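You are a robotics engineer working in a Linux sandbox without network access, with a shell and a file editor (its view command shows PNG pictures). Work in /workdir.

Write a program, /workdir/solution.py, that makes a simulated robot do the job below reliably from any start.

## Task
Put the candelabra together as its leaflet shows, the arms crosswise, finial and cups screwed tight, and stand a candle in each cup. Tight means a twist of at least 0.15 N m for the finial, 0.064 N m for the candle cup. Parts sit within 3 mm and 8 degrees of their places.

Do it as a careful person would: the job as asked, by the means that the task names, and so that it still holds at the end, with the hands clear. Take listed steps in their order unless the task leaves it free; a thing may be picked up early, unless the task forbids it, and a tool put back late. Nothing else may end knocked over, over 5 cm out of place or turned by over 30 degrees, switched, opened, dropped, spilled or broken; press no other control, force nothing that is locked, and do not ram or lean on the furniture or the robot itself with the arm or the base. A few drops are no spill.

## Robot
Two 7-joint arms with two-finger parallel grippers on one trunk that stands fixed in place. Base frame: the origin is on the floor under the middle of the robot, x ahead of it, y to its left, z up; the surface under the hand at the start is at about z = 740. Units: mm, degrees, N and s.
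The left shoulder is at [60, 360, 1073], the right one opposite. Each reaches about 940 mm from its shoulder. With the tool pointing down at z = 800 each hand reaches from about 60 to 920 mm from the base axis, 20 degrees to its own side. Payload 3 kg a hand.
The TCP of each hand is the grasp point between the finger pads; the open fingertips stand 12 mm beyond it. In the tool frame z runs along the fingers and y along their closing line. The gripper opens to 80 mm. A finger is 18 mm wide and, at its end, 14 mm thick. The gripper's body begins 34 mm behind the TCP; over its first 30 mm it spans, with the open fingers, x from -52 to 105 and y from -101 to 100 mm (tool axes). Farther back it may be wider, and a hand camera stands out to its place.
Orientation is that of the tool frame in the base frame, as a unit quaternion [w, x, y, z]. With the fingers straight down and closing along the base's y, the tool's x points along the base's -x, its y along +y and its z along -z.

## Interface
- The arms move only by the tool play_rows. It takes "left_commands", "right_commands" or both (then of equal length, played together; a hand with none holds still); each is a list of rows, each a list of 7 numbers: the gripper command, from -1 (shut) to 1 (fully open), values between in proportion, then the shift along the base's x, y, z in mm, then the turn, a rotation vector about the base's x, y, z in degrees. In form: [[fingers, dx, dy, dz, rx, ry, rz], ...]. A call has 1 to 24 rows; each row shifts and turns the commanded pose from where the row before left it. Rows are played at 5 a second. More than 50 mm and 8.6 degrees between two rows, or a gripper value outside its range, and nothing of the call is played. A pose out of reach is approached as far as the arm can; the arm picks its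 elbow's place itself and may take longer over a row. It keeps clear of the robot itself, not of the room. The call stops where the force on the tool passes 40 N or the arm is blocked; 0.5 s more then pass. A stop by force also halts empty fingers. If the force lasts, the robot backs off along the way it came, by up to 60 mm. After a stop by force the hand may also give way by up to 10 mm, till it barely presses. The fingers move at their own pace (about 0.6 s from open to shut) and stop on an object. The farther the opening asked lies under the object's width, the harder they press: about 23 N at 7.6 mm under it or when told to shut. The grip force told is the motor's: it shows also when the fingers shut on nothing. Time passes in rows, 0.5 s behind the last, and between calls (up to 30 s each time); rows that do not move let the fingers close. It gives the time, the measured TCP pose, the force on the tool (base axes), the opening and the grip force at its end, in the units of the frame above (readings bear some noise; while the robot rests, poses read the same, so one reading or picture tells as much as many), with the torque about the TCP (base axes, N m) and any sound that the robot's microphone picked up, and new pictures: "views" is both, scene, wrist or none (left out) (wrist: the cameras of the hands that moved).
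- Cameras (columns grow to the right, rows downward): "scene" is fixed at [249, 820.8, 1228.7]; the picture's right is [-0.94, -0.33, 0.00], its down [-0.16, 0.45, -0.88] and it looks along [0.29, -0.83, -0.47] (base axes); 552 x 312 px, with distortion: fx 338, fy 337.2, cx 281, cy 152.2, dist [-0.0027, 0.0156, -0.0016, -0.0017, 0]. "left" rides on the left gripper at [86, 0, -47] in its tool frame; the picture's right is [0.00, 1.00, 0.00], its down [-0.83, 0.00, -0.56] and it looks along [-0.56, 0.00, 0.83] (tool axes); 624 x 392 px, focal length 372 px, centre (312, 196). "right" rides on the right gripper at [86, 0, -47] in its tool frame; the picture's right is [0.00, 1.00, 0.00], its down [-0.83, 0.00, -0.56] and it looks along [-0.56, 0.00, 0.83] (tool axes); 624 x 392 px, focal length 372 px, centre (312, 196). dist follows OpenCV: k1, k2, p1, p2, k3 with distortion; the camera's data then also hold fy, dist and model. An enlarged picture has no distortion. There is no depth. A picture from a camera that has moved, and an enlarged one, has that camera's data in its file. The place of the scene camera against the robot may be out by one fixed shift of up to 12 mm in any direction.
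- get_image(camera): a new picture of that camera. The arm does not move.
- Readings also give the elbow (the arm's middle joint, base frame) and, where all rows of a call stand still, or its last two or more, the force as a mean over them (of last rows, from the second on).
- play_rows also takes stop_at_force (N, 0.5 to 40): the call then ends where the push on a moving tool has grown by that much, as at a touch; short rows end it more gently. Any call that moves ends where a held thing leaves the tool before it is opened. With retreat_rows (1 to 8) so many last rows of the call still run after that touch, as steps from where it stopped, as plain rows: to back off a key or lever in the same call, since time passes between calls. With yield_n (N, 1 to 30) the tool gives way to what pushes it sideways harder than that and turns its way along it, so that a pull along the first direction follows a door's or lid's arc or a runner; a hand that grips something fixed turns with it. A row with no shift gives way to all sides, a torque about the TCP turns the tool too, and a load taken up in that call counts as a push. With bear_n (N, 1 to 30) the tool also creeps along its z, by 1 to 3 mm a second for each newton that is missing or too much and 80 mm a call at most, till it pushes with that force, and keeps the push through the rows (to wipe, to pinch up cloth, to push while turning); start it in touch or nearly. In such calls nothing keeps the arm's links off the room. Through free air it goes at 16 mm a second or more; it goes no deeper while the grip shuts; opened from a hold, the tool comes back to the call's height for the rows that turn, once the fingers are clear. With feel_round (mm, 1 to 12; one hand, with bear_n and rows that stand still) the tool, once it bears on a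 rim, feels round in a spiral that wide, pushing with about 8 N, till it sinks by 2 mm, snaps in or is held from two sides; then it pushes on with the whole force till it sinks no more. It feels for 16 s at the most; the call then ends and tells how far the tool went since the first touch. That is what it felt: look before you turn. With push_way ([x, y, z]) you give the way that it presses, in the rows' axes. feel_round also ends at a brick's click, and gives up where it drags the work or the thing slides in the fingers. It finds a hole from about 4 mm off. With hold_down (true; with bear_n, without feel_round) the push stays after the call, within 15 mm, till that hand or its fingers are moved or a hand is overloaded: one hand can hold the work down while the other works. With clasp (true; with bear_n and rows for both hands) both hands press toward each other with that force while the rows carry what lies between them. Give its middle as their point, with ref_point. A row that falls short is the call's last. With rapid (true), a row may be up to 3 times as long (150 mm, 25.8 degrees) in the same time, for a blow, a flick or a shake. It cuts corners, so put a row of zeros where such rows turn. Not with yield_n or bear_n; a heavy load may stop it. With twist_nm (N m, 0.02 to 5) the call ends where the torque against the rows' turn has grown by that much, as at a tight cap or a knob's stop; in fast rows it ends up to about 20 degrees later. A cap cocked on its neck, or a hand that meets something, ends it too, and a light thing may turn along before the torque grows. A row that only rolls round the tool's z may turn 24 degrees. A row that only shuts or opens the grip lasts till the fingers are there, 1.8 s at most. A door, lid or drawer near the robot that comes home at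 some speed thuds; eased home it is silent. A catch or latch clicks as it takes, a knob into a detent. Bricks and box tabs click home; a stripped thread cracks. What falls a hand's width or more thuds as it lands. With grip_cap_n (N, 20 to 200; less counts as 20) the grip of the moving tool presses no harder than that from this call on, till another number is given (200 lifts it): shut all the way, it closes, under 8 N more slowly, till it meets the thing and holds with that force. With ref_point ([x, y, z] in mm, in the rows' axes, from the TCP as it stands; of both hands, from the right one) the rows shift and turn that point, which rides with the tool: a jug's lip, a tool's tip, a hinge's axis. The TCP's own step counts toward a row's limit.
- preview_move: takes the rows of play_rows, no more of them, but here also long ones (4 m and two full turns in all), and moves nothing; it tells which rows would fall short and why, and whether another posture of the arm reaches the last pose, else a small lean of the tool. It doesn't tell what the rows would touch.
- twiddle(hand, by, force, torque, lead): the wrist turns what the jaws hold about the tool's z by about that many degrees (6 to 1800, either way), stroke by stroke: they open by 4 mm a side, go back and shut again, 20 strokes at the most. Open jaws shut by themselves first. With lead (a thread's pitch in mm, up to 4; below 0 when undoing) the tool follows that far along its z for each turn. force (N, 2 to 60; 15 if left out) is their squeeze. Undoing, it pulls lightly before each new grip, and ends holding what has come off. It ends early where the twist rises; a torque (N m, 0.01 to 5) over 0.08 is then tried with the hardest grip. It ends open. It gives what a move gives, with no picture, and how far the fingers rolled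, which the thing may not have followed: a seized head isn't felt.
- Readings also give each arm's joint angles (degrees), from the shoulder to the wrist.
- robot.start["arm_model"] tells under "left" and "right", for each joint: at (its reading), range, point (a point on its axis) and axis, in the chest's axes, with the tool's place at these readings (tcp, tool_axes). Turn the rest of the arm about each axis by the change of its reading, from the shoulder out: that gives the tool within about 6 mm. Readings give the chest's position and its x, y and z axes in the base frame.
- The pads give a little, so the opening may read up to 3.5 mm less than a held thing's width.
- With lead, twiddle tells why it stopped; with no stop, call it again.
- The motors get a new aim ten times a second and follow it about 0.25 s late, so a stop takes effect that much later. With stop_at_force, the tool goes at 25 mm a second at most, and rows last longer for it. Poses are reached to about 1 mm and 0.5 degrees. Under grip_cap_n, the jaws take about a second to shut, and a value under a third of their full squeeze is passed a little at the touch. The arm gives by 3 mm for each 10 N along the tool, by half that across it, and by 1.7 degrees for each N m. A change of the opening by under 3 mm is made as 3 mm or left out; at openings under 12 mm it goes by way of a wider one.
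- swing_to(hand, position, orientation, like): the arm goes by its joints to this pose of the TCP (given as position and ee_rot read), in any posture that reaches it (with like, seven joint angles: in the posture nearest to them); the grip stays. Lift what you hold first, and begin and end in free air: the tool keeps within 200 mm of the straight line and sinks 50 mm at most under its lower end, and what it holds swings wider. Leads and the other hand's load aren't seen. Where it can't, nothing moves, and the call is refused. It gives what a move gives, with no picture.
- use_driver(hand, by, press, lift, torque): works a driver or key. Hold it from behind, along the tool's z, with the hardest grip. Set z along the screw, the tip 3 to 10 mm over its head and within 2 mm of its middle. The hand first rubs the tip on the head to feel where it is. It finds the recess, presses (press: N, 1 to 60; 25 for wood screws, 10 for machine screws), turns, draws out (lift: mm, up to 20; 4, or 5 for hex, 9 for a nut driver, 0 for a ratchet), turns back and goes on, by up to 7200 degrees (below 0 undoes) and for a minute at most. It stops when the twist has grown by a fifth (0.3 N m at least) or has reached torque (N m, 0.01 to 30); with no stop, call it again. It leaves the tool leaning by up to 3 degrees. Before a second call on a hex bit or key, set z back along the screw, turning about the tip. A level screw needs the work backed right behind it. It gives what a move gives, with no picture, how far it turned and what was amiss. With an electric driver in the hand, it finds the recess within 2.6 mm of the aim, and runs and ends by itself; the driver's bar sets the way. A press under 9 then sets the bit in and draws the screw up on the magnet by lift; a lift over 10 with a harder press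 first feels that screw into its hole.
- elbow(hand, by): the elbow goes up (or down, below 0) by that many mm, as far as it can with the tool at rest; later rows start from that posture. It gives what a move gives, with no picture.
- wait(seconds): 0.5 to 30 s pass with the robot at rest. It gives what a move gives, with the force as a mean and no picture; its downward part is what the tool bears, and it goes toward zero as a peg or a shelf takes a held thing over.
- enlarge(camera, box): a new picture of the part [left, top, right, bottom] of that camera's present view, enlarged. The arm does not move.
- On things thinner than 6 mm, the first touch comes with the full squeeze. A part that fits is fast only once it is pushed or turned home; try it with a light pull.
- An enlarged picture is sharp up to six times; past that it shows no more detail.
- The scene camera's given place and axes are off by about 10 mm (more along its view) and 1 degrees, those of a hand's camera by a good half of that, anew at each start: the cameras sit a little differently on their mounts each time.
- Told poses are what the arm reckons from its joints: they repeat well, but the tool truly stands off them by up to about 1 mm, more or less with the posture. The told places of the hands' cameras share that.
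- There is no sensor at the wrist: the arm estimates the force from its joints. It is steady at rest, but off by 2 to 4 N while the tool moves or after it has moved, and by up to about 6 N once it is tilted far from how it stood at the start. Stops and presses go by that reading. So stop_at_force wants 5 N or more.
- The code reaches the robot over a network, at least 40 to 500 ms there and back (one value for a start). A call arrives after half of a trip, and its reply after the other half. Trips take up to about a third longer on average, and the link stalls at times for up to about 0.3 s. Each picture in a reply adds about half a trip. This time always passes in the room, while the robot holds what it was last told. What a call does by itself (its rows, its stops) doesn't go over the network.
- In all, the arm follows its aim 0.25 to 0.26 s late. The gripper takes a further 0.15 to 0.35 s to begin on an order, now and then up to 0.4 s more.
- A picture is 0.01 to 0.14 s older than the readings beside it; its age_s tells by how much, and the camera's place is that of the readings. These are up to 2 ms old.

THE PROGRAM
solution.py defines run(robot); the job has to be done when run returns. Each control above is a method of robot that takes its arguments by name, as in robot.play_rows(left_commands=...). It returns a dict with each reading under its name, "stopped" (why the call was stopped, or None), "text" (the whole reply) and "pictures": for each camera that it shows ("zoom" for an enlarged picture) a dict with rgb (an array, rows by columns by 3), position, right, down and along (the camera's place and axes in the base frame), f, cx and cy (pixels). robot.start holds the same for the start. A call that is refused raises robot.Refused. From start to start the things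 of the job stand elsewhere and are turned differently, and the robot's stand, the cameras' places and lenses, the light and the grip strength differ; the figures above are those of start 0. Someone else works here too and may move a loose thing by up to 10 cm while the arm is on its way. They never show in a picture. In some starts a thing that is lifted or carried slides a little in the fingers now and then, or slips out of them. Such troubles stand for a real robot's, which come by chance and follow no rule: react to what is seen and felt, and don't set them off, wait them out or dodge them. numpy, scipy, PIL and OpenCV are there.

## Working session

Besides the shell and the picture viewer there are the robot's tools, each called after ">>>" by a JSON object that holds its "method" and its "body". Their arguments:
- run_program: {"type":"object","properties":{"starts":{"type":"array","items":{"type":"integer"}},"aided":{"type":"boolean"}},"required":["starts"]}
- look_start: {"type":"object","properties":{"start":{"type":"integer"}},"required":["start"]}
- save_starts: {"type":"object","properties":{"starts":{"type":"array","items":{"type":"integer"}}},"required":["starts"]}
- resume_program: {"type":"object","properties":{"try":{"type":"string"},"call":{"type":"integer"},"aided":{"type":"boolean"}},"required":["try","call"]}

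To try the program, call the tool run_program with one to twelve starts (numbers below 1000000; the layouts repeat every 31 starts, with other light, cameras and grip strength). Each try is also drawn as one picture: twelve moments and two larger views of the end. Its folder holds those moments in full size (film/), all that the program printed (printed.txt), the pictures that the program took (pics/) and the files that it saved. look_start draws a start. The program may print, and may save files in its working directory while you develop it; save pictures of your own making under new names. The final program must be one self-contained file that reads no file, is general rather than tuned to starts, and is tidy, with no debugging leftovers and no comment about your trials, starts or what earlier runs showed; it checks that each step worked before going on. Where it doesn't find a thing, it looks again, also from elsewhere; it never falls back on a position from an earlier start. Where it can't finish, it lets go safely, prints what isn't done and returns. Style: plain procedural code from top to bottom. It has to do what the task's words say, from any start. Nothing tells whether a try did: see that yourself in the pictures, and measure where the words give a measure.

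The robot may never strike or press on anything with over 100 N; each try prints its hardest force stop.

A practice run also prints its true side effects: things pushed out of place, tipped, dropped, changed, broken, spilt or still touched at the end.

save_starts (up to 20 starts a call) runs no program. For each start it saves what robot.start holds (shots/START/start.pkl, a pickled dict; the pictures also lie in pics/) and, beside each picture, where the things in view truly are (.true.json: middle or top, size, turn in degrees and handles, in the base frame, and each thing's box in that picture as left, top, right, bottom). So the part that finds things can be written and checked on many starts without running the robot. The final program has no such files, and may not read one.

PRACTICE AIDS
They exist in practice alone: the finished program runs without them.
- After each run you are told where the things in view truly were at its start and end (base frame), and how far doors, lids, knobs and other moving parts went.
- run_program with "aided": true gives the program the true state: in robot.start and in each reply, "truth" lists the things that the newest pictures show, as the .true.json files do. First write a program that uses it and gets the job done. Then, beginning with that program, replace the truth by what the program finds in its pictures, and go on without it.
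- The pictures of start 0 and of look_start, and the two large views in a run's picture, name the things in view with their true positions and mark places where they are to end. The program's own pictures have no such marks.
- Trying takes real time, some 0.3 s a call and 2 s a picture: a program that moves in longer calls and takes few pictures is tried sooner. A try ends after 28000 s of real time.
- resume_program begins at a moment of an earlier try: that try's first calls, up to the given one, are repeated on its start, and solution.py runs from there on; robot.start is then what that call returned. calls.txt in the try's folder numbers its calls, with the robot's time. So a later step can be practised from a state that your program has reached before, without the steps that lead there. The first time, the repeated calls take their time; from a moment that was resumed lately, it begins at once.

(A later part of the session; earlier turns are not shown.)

```bash
cd /workdir; cat src/a_head.py src/b_shapes.py src/c_fit.py
```

```text
"""Assembles the candelabra: bell cover, long arm, bead, short arm, collar, finial, cups, candles.

Units are mm and degrees. A pose is a 4 x 4 matrix. A thing's own frame has its origin in the
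middle of its underside and z along its axis; an arm runs along its own x.
"""
import cv2
import numpy as np
from scipy import ndimage
from scipy.optimize import least_squares
from scipy.spatial.transform import Rotation

TABLE = 740.0
UP = np.array([0.0, 0.0, 1.0])
HANDS = ("left", "right")

state = {}


# ---------------------------------------------------------------- poses

def turn(vector):
    """The rotation matrix of a rotation vector in degrees."""
    return cv2.Rodrigues(np.radians(np.asarray(vector, float)))[0]


def turn_vector(rotation):
    return np.degrees(Rotation.from_matrix(rotation).as_rotvec())


def make_pose(position, rotation=np.eye(3)):
    pose = np.eye(4)
    pose[:3, :3] = rotation
    pose[:3, 3] = position
    return pose


def inverse(pose):
    return make_pose(-pose[:3, :3].T @ pose[:3, 3], pose[:3, :3].T)


def apply(pose, points):
    return np.asarray(points, float) @ pose[:3, :3].T + pose[:3, 3]


def shifted(pose, step):
    return make_pose(pose[:3, 3] + step, pose[:3, :3])


def wrap(angle, period=360.0):
    return (angle + period / 2) % period - period / 2


def heading(vector):
    return np.degrees(np.arctan2(vector[1], vector[0]))


def way(angle):
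    return np.array([np.cos(np.radians(angle)), np.sin(np.radians(angle)), 0.0])


def angle_between(a, b):
    return np.degrees(np.arccos(np.clip(np.dot(a, b), -1, 1)))


def tool_axes(yaw, pitch=0.0, roll=0.0):
    """Fingers down, the camera looking toward yaw; pitch lifts the fingers that way."""
    return turn([0, 0, yaw]) @ turn([0, -pitch, 0]) @ turn([roll, 0, 0]) @ np.diag([-1.0, 1.0, -1.0])


def tool_yaw(pose):
    return heading(pose[:3, 1]) - 90.0


# ---------------------------------------------------------------- shapes
# A shape is a list of convex pieces, each a set of corner points.

def ring(radius, z, count=40, x=0.0):
    a = (np.arange(count) + 0.5) * 2 * np.pi / count
    return np.stack([x + radius * np.cos(a), radius * np.sin(a), np.full(count, float(z))], 1)


def lathe(*profiles, count=40, x=0.0):
    """Turned pieces, each from a convex list of (radius, height)."""
    return [np.vstack([ring(r, z, count, x) for r, z in profile]) for profile in profiles]


def block(xs, ys, zs):
    return np.array([[x, y, z] for x in xs for y in ys for z in zs], float)


def arm_shape(span, tube):
    """A hub, and on each side a tube along the points (x, z) and a dish with its stud."""
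    pieces = lathe([(14.5, 0), (14.5, 13.2), (13.7, 14)])
    around = ring(4.7, 0, 16)
    for side in (-1, 1):
        pieces += lathe([(9.0, 0), (9.0, 12)], [(22.0, 12), (22.0, DISH_TOP)],
                        [(2.9, DISH_TOP), (2.9, 21), (2.0, 22)], x=side * span)
        hoops = [around[:, [2, 0, 1]] + [side * x, 0, z] for x, z in tube]
        pieces += [np.vstack(pair) for pair in zip(hoops, hoops[1:])]
    return pieces


SPAN = {"long arm": 100.0, "short arm": 64.0}
DISH_TOP = 14.0
SHAPE = {
    "foot": lathe([(64, 0), (64, 16), (60, 20)], count=72),
    "post": lathe([(7.07, 20), (7.07, 127), (5.7, 128)], count=4) + lathe([(2.9, 128), (2.9, 143.8), (2.0, 145)], count=24),
    "bell cover": lathe([(27.6, 0), (27.6, 3), (22.4, 10), (15.5, 17)], [(15.5, 17), (12.5, 25)],
                        [(12.5, 25), (13.6, 36)]),
    "long arm": arm_shape(100, [(12, 7), (26, 9), (44, 17.5), (52, 19), (62, 17.3), (84, 8.2), (94, 7)]),
    "bead": lathe([(10.7, 0), (15.3, 5), (18.1, 11), (18.9, 18), (18.1, 25), (15.3, 31), (10.7, 36)]),
    "short arm": arm_shape(64, [(12, 7), (58, 7)]),
    "collar": lathe([(11.8, 0), (15.4, 3.3), (15.4, 9), (11.8, 12.2)]),
    "finial": lathe([(12.2, 0), (12.2, 3.5), (8.7, 9.4)], [(8.7, 9.4), (8.7, 16.4)],
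                    [(9.6, 16.4), (13.5, 22.8), (13.5, 35.6), (0.1, 49.3)]),
    "cup": lathe([(12.2, 0), (12.2, 11)], [(17, 11), (20, 13.7), (21.4, 18), (21.7, 37.5), (21.1, 39)]),
    "candle": lathe([(18, 0), (18, 43)]),
    "leaflet": [np.vstack([block((0, 190), (-210, 210), (0, 5)), block((125,), (-210, 210), (262,))])],
}
CORNERS = {kind: np.vstack(pieces) for kind, pieces in SHAPE.items()}
HEIGHT = {kind: corners[:, 2].max() for kind, corners in CORNERS.items()}
RADIUS = {kind: np.hypot(corners[:, 0], corners[:, 1]).max() for kind, corners in CORNERS.items()}
MATERIAL = {"foot": "dark", "bead": "dark", "candle": "wax", "leaflet": "wax"}
COUNT = {"foot": 1, "bell cover": 1, "long arm": 1, "bead": 1, "short arm": 1, "collar": 1, "finial": 1,
         "cup": 4, "candle": 4}
TILTS = {"bell cover": (0, 112, 180), "bead": (0, 90), "finial": (0, 90), "cup": (0, 90, 180), "candle": (0, 90)}


def finger_shape(opening, margin):
    inner = opening / 2 - 3 - margin
    return [np.vstack([block((-9 - margin, 9 + margin), (side * inner, side * (opening / 2 + thick + margin)), (z,))
                       for thick, z in ((14, 10.5 + margin), (26, -34))]) for side in (-1, 1)]


def middle(kind, pose):
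    return apply(pose, [0, 0, HEIGHT[kind] / 2])


def tilt(pose):
    return angle_between(pose[:3, 2], UP)


def grounded(kind, pose):
    """The pose raised or lowered till the thing touches the table."""
    return shifted(pose, UP * (TABLE - apply(pose, CORNERS["foot" if kind == "post" else kind])[:, 2].min()))


def resting(kind, spot, yaw=0.0, lean=0.0):
    """The pose on the table with the middle over spot, the axis leaning toward yaw."""
    rotation = turn([0, 0, yaw]) @ turn([0, lean, 0])
    return grounded(kind, make_pose([*spot[:2], TABLE] - rotation[:, 2] * HEIGHT[kind] / 2, rotation))

# ---------------------------------------------------------------- fitting shapes to pictures

def camera_pose(view):
    return view["tool"] @ state["mount"][view["hand"]]


def project(view, camera, points):
    local = apply(inverse(camera), points)
    return view["f"] * local[..., :2] / np.maximum(local[..., 2:], 1.0) + view["centre"]


def ground_point(view, pixel, z):
    """Where the rays through pixels meet the height z."""
    camera = camera_pose(view)
    rays = (np.asarray(pixel, float) - view["centre"]) / view["f"] @ camera[:3, :2].T + camera[:3, 2]
    return camera[:3, 3] + rays * (z - camera[2, 3]) / np.minimum(rays[..., 2:], -1e-3)


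def draw(view, pieces, pose, mask=None):
    """Paints the silhouette of a shape into a mask of the picture's size."""
    if mask is None:
        mask = np.zeros(view["rgb"].shape[:2], np.uint8)
    camera = inverse(pose) @ camera_pose(view)
    for piece in pieces:
        if np.min((piece - camera[:3, 3]) @ camera[:3, 2]) > 8:
            hull = cv2.convexHull(np.rint(project(view, camera, piece) * 16).astype(np.int32))
            cv2.fillConvexPoly(mask, hull, 1, shift=4)
    return mask


def outline(view, camera, pieces, count):
    """About count points on a shape's silhouette, with their outward normals in the picture.

    The camera's pose and the points are in the shape's own frame.
    """
    starts, ends, hulls = [], [], []
    for piece in pieces:
        if np.min((piece - camera[:3, 3]) @ camera[:3, 2]) > 8:
            flat = project(view, camera, piece)
            order = cv2.convexHull(flat.astype(np.float32), returnPoints=False)[:, 0]
            starts.append(piece[order])
            ends.append(piece[np.roll(order, -1)])
            hulls.append(flat[order])
    if not hulls:
        return np.zeros((0, 3)), np.zeros((0, 2))
    starts, ends = np.vstack(starts), np.vstack(ends)
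    sides = project(view, camera, ends) - project(view, camera, starts)
    lengths = np.linalg.norm(sides, axis=1) + 1e-9
    run = np.cumsum(lengths)
    spacing = max(1.0, run[-1] / count)
    marks = np.arange(spacing / 2, run[-1], spacing)
    side = np.searchsorted(run, marks)
    share = 1 - (run[side] - marks) / lengths[side]
    points = starts[side] + (ends[side] - starts[side]) * share[:, None]
    normals = sides[side][:, ::-1] * [1, -1] / lengths[side, None]
    beyond = project(view, camera, points) + 0.6 * normals
    free = np.ones(len(points), bool)
    for hull in hulls if len(hulls) > 1 else ():
        outward = (np.roll(hull, -1, 0) - hull)[:, ::-1] * [1, -1]
        free &= (beyond @ outward.T - np.sum(hull * outward, 1)).max(1) > 0
    return points[free], normals[free]


def sample(image, pixels):
    pixels = pixels.astype(np.float32)
    return cv2.remap(image, pixels[..., 0], pixels[..., 1], cv2.INTER_LINEAR, borderMode=cv2.BORDER_REPLICATE)


def find_edges(view, material, pixels, normals, reach):
    """Along each normal: how far off the best edge of that material lies, and how clear it is."""
    step = max(0.5, reach / 14)
    half = int(round(max(1.0, step) / step))
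    side = 2 * half
    span = int(np.ceil(reach / step))
    offsets = np.arange(-span - side - 1, span + side + 2) * step
    line = pixels[:, None] + offsets[None, :, None] * normals[:, None]
    across = 0.8 * normals[:, None, ::-1] * [1, -1]
    colour = (sample(view["rgb"], line - across) + sample(view["rgb"], line + across)) / 2
    middle = np.arange(side, len(offsets) - side)
    inner, outer = colour[:, middle - side], colour[:, middle + side]
    contrast = np.log((inner.sum(2) + 25) / (outer.sum(2) + 25))
    if material == "brass":
        signal, clear = colour @ [1, 0, -1], (brassiness(inner) - brassiness(outer)) / 0.2
    elif material == "dark":
        signal, clear = -colour.sum(2), -contrast / 0.3
    else:
        signal, clear = colour.sum(2), contrast / 0.2
    slope = signal[:, middle - half] - signal[:, middle + half]
    if material == "shaded wax":
        slope, clear = np.abs(slope), np.abs(clear) * 1.6
    clear = np.clip(clear, 0, 1)
    response = slope * clear * np.exp(-0.5 * (offsets[middle] / reach) ** 2)
    peak = (slope[:, 1:-1] >= slope[:, :-2]) & (slope[:, 1:-1] >= slope[:, 2:])
    best = np.argmax(response[:, 1:-1] * peak, 1) + 1
    row = np.arange(len(best))
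    a, b, c = slope[row, best - 1], slope[row, best], slope[row, best + 1]
    fine = np.clip(0.5 * (a - c) / np.minimum(a - 2 * b + c, -1e-6), -0.5, 0.5)
    return offsets[middle[best]] + fine * step, clear[row, best] * peak[row, best - 1]


def brassiness(colour):
    return (colour[..., 0] - colour[..., 2]) / (colour[..., 0] + colour[..., 2] + 12.0)


def match_edges(view, kind, pose, reach, extra=()):
    """Outline points of a thing with normals, the pixels where its edges were found, and weights."""
    camera = inverse(pose) @ camera_pose(view)
    pieces = [*SHAPE[kind], *extra]
    points, normals = outline(view, camera, pieces, min(70 + 40 * len(pieces), 600))
    pixels = project(view, camera, points)
    height, width = view["hidden"].shape
    shown = np.all((pixels > 2) & (pixels < [width - 3, height - 3]), 1)
    column, row = np.rint(pixels[shown]).astype(int).T
    shown[shown] = view["hidden"][row, column] == 0
    points, normals, pixels = points[shown], normals[shown], pixels[shown]
    zoom = np.maximum(0.45 * view["f"] / np.linalg.norm(points - camera[:3, 3], axis=1), 1.0)
    offsets, weights = np.zeros(0), np.zeros(0)
    if len(points):
        shaded = kind == "candle" and np.linalg.norm(camera[:3, 3]) < 230
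        material = "shaded wax" if shaded else MATERIAL.get(kind, "brass")
        offsets, weights = find_edges(view, material, pixels, normals * zoom[:, None], reach)
    return {"points": points, "normals": normals, "found": pixels + (offsets * zoom)[:, None] * normals,
            "weights": weights, "zoom": zoom, "shown": shown.mean() if len(shown) else 0.0}


def misfit(view, camera, pose, match):
    pixels = project(view, inverse(pose) @ camera, match["points"])
    return np.sum((pixels - match["found"]) * match["normals"], 1) / match["zoom"]


def nudged(pose, change, pivot):
    """The pose shifted by change[:3] and turned by change[3:] about a point of its own."""
    rotation = turn(change[3:]) @ pose[:3, :3]
    return make_pose(apply(pose, pivot) + change[:3] - rotation @ pivot, rotation)


def robust_solve(residuals, weights, slack, offset, scale):
    """The change that best removes the residuals, outliers aside; offset + change is held to slack."""
    free = np.flatnonzero(slack > 0)
    base = residuals(np.zeros(len(slack)))
    slopes = np.stack([(residuals(0.01 * np.eye(len(slack))[i]) - base) / 0.01 for i in free], 1)
    step = np.zeros(len(free))
    for _ in range(6):
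        trust = weights / (1 + ((base + slopes @ step) / scale) ** 2) ** 2
        normal = slopes.T @ (slopes * trust[:, None]) + np.diag(slack[free] ** -2.0)
        step = -np.linalg.solve(normal, slopes.T @ (trust * base) + offset[free] / slack[free] ** 2)
    change = np.zeros(len(slack))
    change[free] = step
    return change


def narrowing(reach):
    return [reach * 0.6 ** i for i in range(9) if reach * 0.6 ** i > 2.0] + [2.0, 2.0]


def fit(views, kind, pose, slack, reach=6.0, extra=()):
    """Fits a thing's pose, with the extra pieces that it carries, to the edges in the views.

    slack tells how far it may shift along and turn about the base's x, y and z; 0 is not at all,
    and None for z keeps it on the table. Returns the pose, the share of its visible outline that
    lies on edges, and the largest share that one view shows.
    """
    on_table = slack[2] is None
    slack, total = np.array([value or 0.0 for value in slack]), np.zeros(6)
    cameras = [camera_pose(view) for view in views]

    def moved(change):
        result = nudged(pose, change, UP * HEIGHT[kind] / 2)
        return grounded(kind, result) if on_table else result

    def residuals(change):
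        result = moved(change)
        return np.concatenate([misfit(v, c, result, m) for v, c, m in zip(views, cameras, matches)])

    for width in narrowing(reach):
        matches = [match_edges(view, kind, pose, width, extra) for view in views]
        weights = np.concatenate([match["weights"] for match in matches])
        shown = max(match["shown"] for match in matches)
        if weights.sum() < 8:
            return pose, 0.0, shown
        change = robust_solve(residuals, weights, slack, total, 0.6 * width)
        errors = residuals(change)
        pose, total = moved(change), total + change
    return pose, float(np.mean((np.abs(errors) < 1.2) & (weights > 0.4))), shown


def table_slack(kind, pose):
    """How a thing that rests on the table can be off."""
    lying = 45 < tilt(pose) < 150
    return [30, 30, None, 8 * lying, 8 * lying, 20 * (lying or kind in SPAN or kind in ("post", "leaflet"))]


def masked(view, *subjects):
    """The view with the fingers marked as hidden, and all known things that cover or look like the subjects."""
    hidden = draw(view, finger_shape(view["opening"], state["doubt"]), view["tool"])
    held = state["held"].get(view["hand"])

    def place(thing):
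        return view["tool"] @ thing["grip"] if thing is held else thing["pose"]

    def distance(thing):
        return np.linalg.norm(middle(thing["kind"], place(thing)) - camera_pose(view)[:3, 3])

    for thing in state["things"]:
        backdrop = (subjects and MATERIAL.get(subjects[0]["kind"]) != MATERIAL.get(thing["kind"])
                    and (thing["kind"] in ("foot", "leaflet") or distance(thing) > distance(subjects[0])))
        if not backdrop and not among(thing, subjects):
            draw(view, SHAPE[thing["kind"]], place(thing), hidden)
    return dict(view, hidden=cv2.dilate(hidden, np.ones((5, 5), np.uint8)))


def among(thing, things):
    return any(thing is other for other in things)


def in_sight(view, kind, pose):
    pixels = project(view, camera_pose(view), apply(pose, CORNERS[kind][::7]))
    return np.mean(np.all((pixels > 0) & (pixels < view["rgb"].shape[1::-1]), 1)) > 0.3


def calibrate(views, things, reach, shift=8.0, swivel=0.6):
    """Adjusts how the cameras sit on the hands together with the places of the things."""
    pairs = [(masked(view, thing), i) for view in views for i, thing in enumerate(things)
             if in_sight(view, thing["kind"], thing["pose"])]
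    slack = np.concatenate([([shift] * 3 + [swivel] * 3) * 2]
                           + [np.multiply(table_slack(t["kind"], t["pose"])[5] > 0, [0, 0, 0, 0, 0, 20]) + [30, 30, 0, 0, 0, 0]
                              for t in things])
    total = np.zeros(len(slack))

    def adjusted(change):
        change = change.reshape(-1, 6)
        mounts = {hand: nudged(state["mount"][hand], step, np.zeros(3)) for hand, step in zip(HANDS, change)}
        return mounts, [nudged(t["pose"], step, np.zeros(3)) if step.any() else t["pose"] for t, step in zip(things, change[2:])]

    def residuals(change):
        mounts, poses = adjusted(change)
        return np.concatenate([misfit(view, view["tool"] @ mounts[view["hand"]], poses[i], match)
                               for (view, i), match in zip(pairs, matches)])

    for width in narrowing(reach):
        matches = [match_edges(view, things[i]["kind"], things[i]["pose"], width) for view, i in pairs]
        change = robust_solve(residuals, np.concatenate([match["weights"] for match in matches]), slack, total, 0.6 * width)
        state["mount"], poses = adjusted(change)
        total += change
        for thing, pose in zip(things, poses):
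            thing["pose"] = pose
```

```bash
cd /workdir; cat src/d_arm.py src/e_find.py
```

```text
# ---------------------------------------------------------------- moving the arms

SHOULDER = {"left": np.array([60.0, 360.0, 1073.0]), "right": np.array([60.0, -360.0, 1073.0])}
SIDE = {"left": 1.0, "right": -1.0}
WRIST_MIDDLE = {"left": -45.0, "right": 45.0}
WRIST_RANGE = 162.0
UPPER_ARM, FOREARM = 326.6, 392.8
NEAREST, FARTHEST = 262.0, 715.5
PARK = {hand: make_pose([440, 420 * SIDE[hand], 1070], tool_axes(-90 * SIDE[hand])) for hand in HANDS}
OTHER = {"left": "right", "right": "left"}


class Setback(Exception):
    """A step went wrong in a way that calls for a new look and a new plan."""


def note(reply):
    state["reply"] = reply
    return reply


def reading(hand, name):
    return state["reply"][f"{hand}_{name}"]


def measured(hand):
    w, x, y, z = reading(hand, "ee_rot")
    return make_pose(reading(hand, "position"), Rotation.from_quat([x, y, z, w]).as_matrix())


def unit(vectors):
    return vectors / np.maximum(np.linalg.norm(vectors, axis=-1, keepdims=True), 1e-9)


def dot(a, b):
    return np.sum(a * b, -1, keepdims=True)


def posture(hand, poses):
    """The elbow-up posture for each tool pose.

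    Returns the reach used, the last joint's angle, the elbow, the ways along the forearm and from
    the wrist to the tool's axis, and how far the wrist is bent down and sideways.
    """
    along = poses[:, :3, 2]
    flange = poses[:, :3, 3] - 207 * along
    radial = unit((flange - SHOULDER[hand]) * [1, 1, 0])
    outward = radial + UP * dot(along, radial)
    for _ in range(6):
        offset = unit(outward - along * dot(outward, along))
        wrist = flange - 88 * offset
        reach = np.linalg.norm(wrist - SHOULDER[hand], axis=1)
        line = (wrist - SHOULDER[hand]) / reach[:, None]
        above = unit(UP - line * line[:, 2:])
        bend = np.arccos(np.clip((reach ** 2 + FOREARM ** 2 - UPPER_ARM ** 2) / (2 * reach * FOREARM), -1, 1))[:, None]
        dip = bend + np.radians(12.1)
        lead, over = line * np.cos(dip) - above * np.sin(dip), line * np.sin(dip) + above * np.cos(dip)
        down = -dot(along, over)
        outward = lead * np.where(down < 0, -1, 1) + 0.1 * over * dot(lead, along)
    last = np.degrees(np.arctan2(-dot(offset, poses[:, :3, 1]), -dot(offset, poses[:, :3, 0])))[:, 0]
    elbow = wrist - FOREARM * (line * np.cos(bend) - above * np.sin(bend))
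    return {"reach": reach, "last": wrap(last - WRIST_MIDDLE[hand]), "elbow": elbow, "lead": lead, "offset": offset,
            "down": down[:, 0], "sideways": np.abs(dot(along, np.cross(line, above)))[:, 0]}


def strain(hand, poses):
    """For each tool pose: 0 if it is easy for the arm, rising to 1 where it is out of reach."""
    arm = posture(hand, poses)
    apart = np.linalg.norm(poses[:, :2, 3] - PARK[OTHER[hand]][:2, 3], axis=1)
    limits = [(arm["reach"] - FARTHEST) / 50, (NEAREST - arm["reach"]) / 40, (np.abs(arm["last"]) - WRIST_RANGE) / 20,
              (-0.35 - arm["down"]) / 0.4, np.minimum(0.2 - arm["down"], arm["sideways"] - 0.15) / 0.15,
              (-250 - SIDE[hand] * poses[:, 1, 3]) / 40, (220 - apart) / 30,
              (state["table"]["right"] + 165 - arm["elbow"][:, 1]) / 25, (arm["elbow"][:, 1] - 520) / 25]
    return np.maximum(np.max(limits, 0) + 1, 0)


def tool_angles(hand, pose):
    """Yaw, pitch and roll of a tool pose, the yaw on the side that the last joint allows."""
    yaw, pitch, roll = Rotation.from_matrix(pose[:3, :3] @ np.diag([-1.0, 1.0, -1.0])).as_euler("ZYX", degrees=True)
    about = heading(pose[:3, 3] - SHOULDER[hand]) + WRIST_MIDDLE[hand] + posture(hand, pose[None])["last"][0]
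    return np.array([about + wrap(yaw - about), -pitch, roll])


def between(hand, start, goal, mm=30.0, degrees=7.5):
    """Evenly spaced poses from start (left out) to goal."""
    first, last = tool_angles(hand, start), tool_angles(hand, goal)
    size = max(np.linalg.norm(goal[:3, 3] - start[:3, 3]) / mm, np.abs(last - first).sum() / degrees)
    return [make_pose(start[:3, 3] + (goal[:3, 3] - start[:3, 3]) * share, tool_axes(*first + (last - first) * share))
            for share in np.linspace(0, 1, int(np.ceil(size - 1e-6)) + 1)[1:]]


def backed(pose, distance):
    """The tool pose drawn back along the fingers."""
    return shifted(pose, -distance * pose[:3, 2])


def play(hand, poses, **options):
    """Moves the tool through the poses. Returns why it was stopped, or None."""
    fingers = state["opening"][hand] / 40 - 1
    for first in range(0, len(poses), 24):
        part = poses[first:first + 24]
        rows = [[float(v) for v in (fingers, *(b[:3, 3] - a[:3, 3]), *turn_vector(b[:3, :3] @ a[:3, :3].T))]
                for a, b in zip([state["aim"][hand]] + part, part)]
        reply = note(state["robot"].play_rows(**{f"{hand}_commands": rows}, **options))
        stopped = reply["stopped"] or ("out of reach" if "out of reach" in reply["text"] else None)
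        state["aim"][hand] = measured(hand) if stopped else part[-1]
        if hand in state["held"] and ("left the tool" in reply["text"] or reading(hand, "grip_width") < 4):
            raise Setback(f"the {state['held'][hand]['kind']} slipped out of the fingers")
        if stopped:
            return stopped
    return None


def joint_pose(hand, joints):
    """The tool's pose at these joint angles."""
    model, pose = state["model"][hand], make_pose(state["reply"]["chest position"])
    for axis, point, change in zip(model["axis"], model["point"], np.subtract(joints, model["at"])):
        rotation = turn(np.multiply(axis, change))
        pose = pose @ make_pose(point - rotation @ point, rotation)
    return pose @ make_pose(model["tcp"], np.transpose(model["tool_axes"]))


def raise_elbow(hand):
    """Brings back an elbow that has wandered sideways, in steps that barely move the tool."""
    pose = state["aim"][hand]
    x, y, z, w = Rotation.from_matrix(pose[:3, :3]).as_quat()
    lowest, highest = np.transpose(state["model"][hand]["range"])

    def error(angles, third):
        gap = inverse(pose) @ joint_pose(hand, angles)
        return [*gap[:3, 3], *4 * turn_vector(gap[:3, :3]), angles[2] - third]

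    for _ in range(3):
        joints = np.array(reading(hand, "joint angles"))
        for share in (0.0, 0.5, 0.75) if abs(joints[2]) > 8 else ():
            goal = least_squares(error, joints, args=(share * joints[2],)).x
            if np.linalg.norm(error((joints + goal) / 2, 0)[:6]) < 5 and np.all((lowest + 4 < goal) & (goal < highest - 4)):
                break
        else:
            return
        try:
            reply = note(state["robot"].swing_to(hand=hand, position=pose[:3, 3].tolist(), orientation=[w, x, y, z], like=goal.tolist()))
        except state["robot"].Refused:
            return
        trace("elbow", joints[2], reading(hand, "joint angles")[2], np.abs(reading(hand, "joint angles") - goal).max())
        if reply["stopped"]:
            state["aim"][hand] = measured(hand)
            raise Setback(reply["stopped"])
        if abs(reading(hand, "joint angles")[2] - joints[2]) < 2:
            return


def follow(hand, path):
    """Moves the tool along a path through free air, minding the elbow after every few degrees round the shoulder."""
    bearings = [heading(pose[:3, 3] - SHOULDER[hand]) for pose in [state["aim"][hand]] + path]
    swept = np.cumsum(np.abs(np.diff(bearings)))
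    legs = int(np.ceil(swept[-1] / 22 + 1e-6))
    ends = [int(np.searchsorted(swept, swept[-1] * leg / legs)) + 1 for leg in range(1, legs)] + [len(path)]
    for first, last in zip([0] + ends, ends):
        stopped = play(hand, path[first:last] + path[last - 1:last])
        if stopped:
            raise Setback(stopped)
        if swept[-1] > 8:
            raise_elbow(hand)


def glide(hand, goal, mm=25.0):
    """Moves the tool straight to the goal through free air."""
    follow(hand, between(hand, state["aim"][hand], goal, mm) or [goal])


def settle(hand, goal):
    """Brings the tool to the goal nearby and takes out what the arm falls short."""
    glide(hand, goal, 10)
    for _ in range(2):
        error = goal[:3, 3] - measured(hand)[:3, 3]
        if 0.25 < np.linalg.norm(error) < 4:
            play(hand, [shifted(state["aim"][hand], error)] * 2)


def feel(hand, step, mm=3.0, force=7.0):
    """Shifts the tool slowly by step, stopping at a touch. Returns how much of the way is left."""
    start = measured(hand)[:3, 3]
    goal = shifted(state["aim"][hand], step)
    play(hand, between(hand, state["aim"][hand], goal, mm) + [goal], stop_at_force=force)
    return np.dot(start + step - measured(hand)[:3, 3], unit(step))


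def set_fingers(hand, opening):
    state["opening"][hand] = opening
    play(hand, [state["aim"][hand]])
    return reading(hand, "grip_width")


def make_view(hand, picture):
    """A hand camera's picture. Its pose is reckoned from the tool's, as that is what the arm is steered by."""
    rgb = np.asarray(picture["rgb"], np.float32)
    if hand not in state["mount"]:
        axes = Rotation.from_matrix(np.transpose([picture["right"], picture["down"], picture["along"]])).as_matrix()
        state["mount"][hand] = inverse(measured(hand)) @ make_pose(picture["position"], axes)
        state["gain"][hand] = 100 / np.median(rgb[:280].reshape(-1, 3), 0)
    return {"hand": hand, "rgb": rgb * state["gain"][hand], "tool": measured(hand), "opening": reading(hand, "grip_width"),
            "f": picture["f"], "centre": np.array([picture["cx"], picture["cy"]]) - 0.5}


def look(hand):
    note(state["robot"].wait(seconds=0.5))
    return make_view(hand, state["robot"].get_image(camera=hand)["pictures"][hand])


# ---------------------------------------------------------------- finding things

LEAST_SUPPORT = {"brass": 0.55, "dark": 0.45, "wax": 0.38}


def from_above(view, image, xs, ys, z):
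    """An image laid onto the plane at height z, rows along x; NaN where that is not shown."""
    grid = np.stack([*np.meshgrid(xs, ys, indexing="ij"), np.full((len(xs), len(ys)), z)], -1)
    pixels = project(view, camera_pose(view), grid)
    shown = np.all((pixels > 0) & (pixels < np.subtract(image.shape[1::-1], 1)), -1)
    flat = sample(image, pixels)
    flat[~shown | (sample(view["hidden"], pixels) > 0)] = np.nan
    return flat


def find_room(views):
    """Notes the table's edges, where it meets the bluer wall and floor, and the leaflet."""
    xs, ys = np.arange(200.0, 1100.0, 4), np.arange(-800.0, 800.0, 4)
    views = [masked(view) for view in views]
    layers = np.ma.masked_invalid([from_above(view, view["rgb"], xs, ys, TABLE) for view in views])
    top = np.ma.median(layers, axis=0)
    light = np.ma.log(top.mean(2) + 5)
    plain = (np.ma.where((brassiness(top) > -0.06) & (light > 3.4), 1.0, -1.0)).filled(0)
    across = np.cumsum(plain[(xs > 400) & (xs < 740)].sum(0))
    along = np.cumsum(plain[:, np.abs(ys) < 350].sum(1)[xs < 500][::-1])
    state["table"] = {"right": ys[np.argmin(across)], "left": ys[np.argmax(across)],
                      "front": xs[xs < 500][::-1][np.argmax(along)]}
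    white = (light > np.ma.median(light) + 0.25).filled(False).astype(float)
    band = ndimage.uniform_filter(white, (6, 105))
    rise = (np.roll(band, -3, 0) - np.roll(band, 3, 0)) * (np.abs(ys) < 300)
    row, column = np.unravel_index(np.argmax(rise[10:-10]), rise[10:-10].shape)
    if rise[row + 10, column] > 0.4:
        pose = make_pose([xs[row + 10], ys[column], TABLE])
        state["things"].append({"kind": "leaflet", "fixed": True,
                                "pose": fit(views, "leaflet", pose, table_slack("leaflet", pose), 12)[0]})


def on_table(spot, margin=0.0):
    table = state["table"]
    for thing in state["things"]:
        if thing["kind"] == "leaflet":
            depth, across, _ = apply(inverse(thing["pose"]), [*spot[:2], TABLE])
            if depth > -margin - 10 and abs(across) < 220 + margin:
                return False
    return table["front"] + margin < spot[0] < 1050 - margin and table["right"] + margin < spot[1] < table["left"] - margin


def rests(kind, yaw, upset):
    """The ways a thing may rest, as (yaw, lean); all but the finial stand upright unless upset."""
    leans = TILTS.get(kind, (0,)) if upset or kind == "finial" else (0,)
    return [(yaw + step, lean) for lean in leans for step in (range(0, 360, 45) if 0 < lean < 180 else (0,))]


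def brass_guesses(view, kinds, upset):
    """For each patch of brass, the kinds and poses whose silhouettes cover it best."""
    shown = view["hidden"] == 0
    smooth = cv2.GaussianBlur(view["rgb"], (0, 0), 0.8)
    brass = brassiness(smooth) > np.where(smooth[..., 0] > 190, 0.13, 0.24)
    labels, _ = ndimage.label(ndimage.binary_fill_holes(cv2.morphologyEx(brass.astype(np.uint8), cv2.MORPH_CLOSE, np.ones((3, 3)))) & shown)
    guesses = []
    for label in np.flatnonzero(np.bincount(labels.ravel())[1:] > 90) + 1:
        patch = labels == label
        spots = ground_point(view, np.argwhere(patch)[:, ::-1], TABLE + 14)[:, :2]
        centre = spots.mean(0)
        if not on_table(centre, -20):
            continue
        spread, axes = np.linalg.eigh(np.cov(spots.T))
        tried = []
        for kind in kinds:
            if (kind in SPAN) != (spread[1] > 36 ** 2):
                continue
            for yaw, lean in rests(kind, heading(axes[:, 1]), upset):
                pose = resting(kind, centre, yaw, lean)
                for _ in range(2):
                    cover = (draw(view, SHAPE[kind], pose) > 0) & shown
                    overlap = np.count_nonzero(cover & patch) / np.count_nonzero(cover | patch)
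                    if overlap < 0.2:
                        break
                    pose = shifted(pose, [*centre - ground_point(view, np.argwhere(cover)[:, ::-1], TABLE + 14)[:, :2].mean(0), 0])
                tried.append((overlap, kind, pose))
        tried.sort(key=lambda entry: -entry[0])
        guesses += [(kind, pose) for overlap, kind, pose in tried[:3] if overlap > max(0.5, tried[0][0] - 0.08)]
    return guesses


def plain_guesses(view, kind, upset):
    """Places that are lighter (for wax) or darker than their surroundings at the thing's size."""
    step = 8.0 if kind == "foot" else 3.0
    xs, ys = np.arange(240.0, 1040.0, step), np.arange(-720.0, 640.0, step)
    light = np.log(view["rgb"].mean(2) + 8) * (1 if kind == "candle" else -1)
    light[brassiness(view["rgb"]) > 0.24] = np.nan
    flat = from_above(view, light, xs, ys, TABLE + {"foot": 14, "bead": 20, "candle": 40}[kind])
    known = np.isfinite(flat).astype(np.float32)
    flat = np.nan_to_num(flat)

    def blurred(size):
        weight = cv2.GaussianBlur(known, (0, 0), size / step)
        return cv2.GaussianBlur(flat, (0, 0), size / step) / (weight + 1e-4), weight

    (inner, weight), (outer, _) = blurred(0.55 * RADIUS[kind]), blurred(1.2 * RADIUS[kind])
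    contrast = (inner - outer) * (weight > 0.4)
    peaks = np.argwhere((contrast > 0.05) & (contrast == ndimage.maximum_filter(contrast, int(1.6 * RADIUS[kind] / step))))
    spots = [(xs[i], ys[j]) for i, j in sorted(peaks, key=lambda peak: -contrast[tuple(peak)]) if on_table((xs[i], ys[j]))]
    return [(kind, resting(kind, spot, yaw, lean)) for spot in spots[:COUNT[kind] + 4]
            for yaw, lean in rests(kind, 0, upset) if yaw < 180]


def same_place(kind, pose, other_kind, other_pose):
    limit = 30 if kind in SPAN or other_kind in SPAN else 0.75 * (RADIUS[kind] + RADIUS[other_kind])
    return np.linalg.norm((middle(kind, pose) - middle(other_kind, other_pose))[:2]) < limit


def agreement(views, kind, pose, reach):
    """How well the views, each fitted by itself, bear a thing out; also the best of those fits."""
    fits = [fit([view], kind, pose, table_slack(kind, pose), reach) for view in views if in_sight(view, kind, pose)]
    votes = [shown * (support - LEAST_SUPPORT[MATERIAL.get(kind, "brass")]) for _, support, shown in fits]
    return (sum(votes), fits[np.argmax(votes)][0]) if fits else (0.0, pose)


def search(views, wanted, upset):
    """Looks for things that are not known yet; wanted tells how many of each kind. Returns those found."""
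    views = [masked(view) for view in views]
    sightings = []
    for view in views:
        guesses = brass_guesses(view, [kind for kind in wanted if kind not in MATERIAL], upset)
        guesses += [guess for kind in wanted if kind in MATERIAL for guess in plain_guesses(view, kind, upset)]
        for kind, pose in guesses:
            pose, support, shown = fit([view], kind, pose, table_slack(kind, pose), 14 if kind == "foot" else 9)
            if support > LEAST_SUPPORT[MATERIAL.get(kind, "brass")] and shown > 0.4:
                sightings.append((support * shown, kind, pose))
    candidates = []
    for _, kind, pose in sorted(sightings, key=lambda entry: -entry[0]):
        if not any(other == kind and same_place(kind, pose, other, at) and angle_between(pose[:3, 2], at[:3, 2]) < 25
                   for _, at, other in candidates):
            candidates.append((*agreement(views, kind, pose, 3 + state["doubt"]), kind))
    found = []
    for score, pose, kind in sorted(candidates, key=lambda entry: -entry[0]):
        taken = any(same_place(kind, pose, thing["kind"], thing["pose"]) for thing in found + state["things"]
                    if thing["kind"] != "leaflet")
        if score > 0.1 and not taken and sum(thing["kind"] == kind for thing in found) < wanted[kind]:
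            found.append({"kind": kind, "pose": pose, "fixed": False, "score": score})
    return found
```

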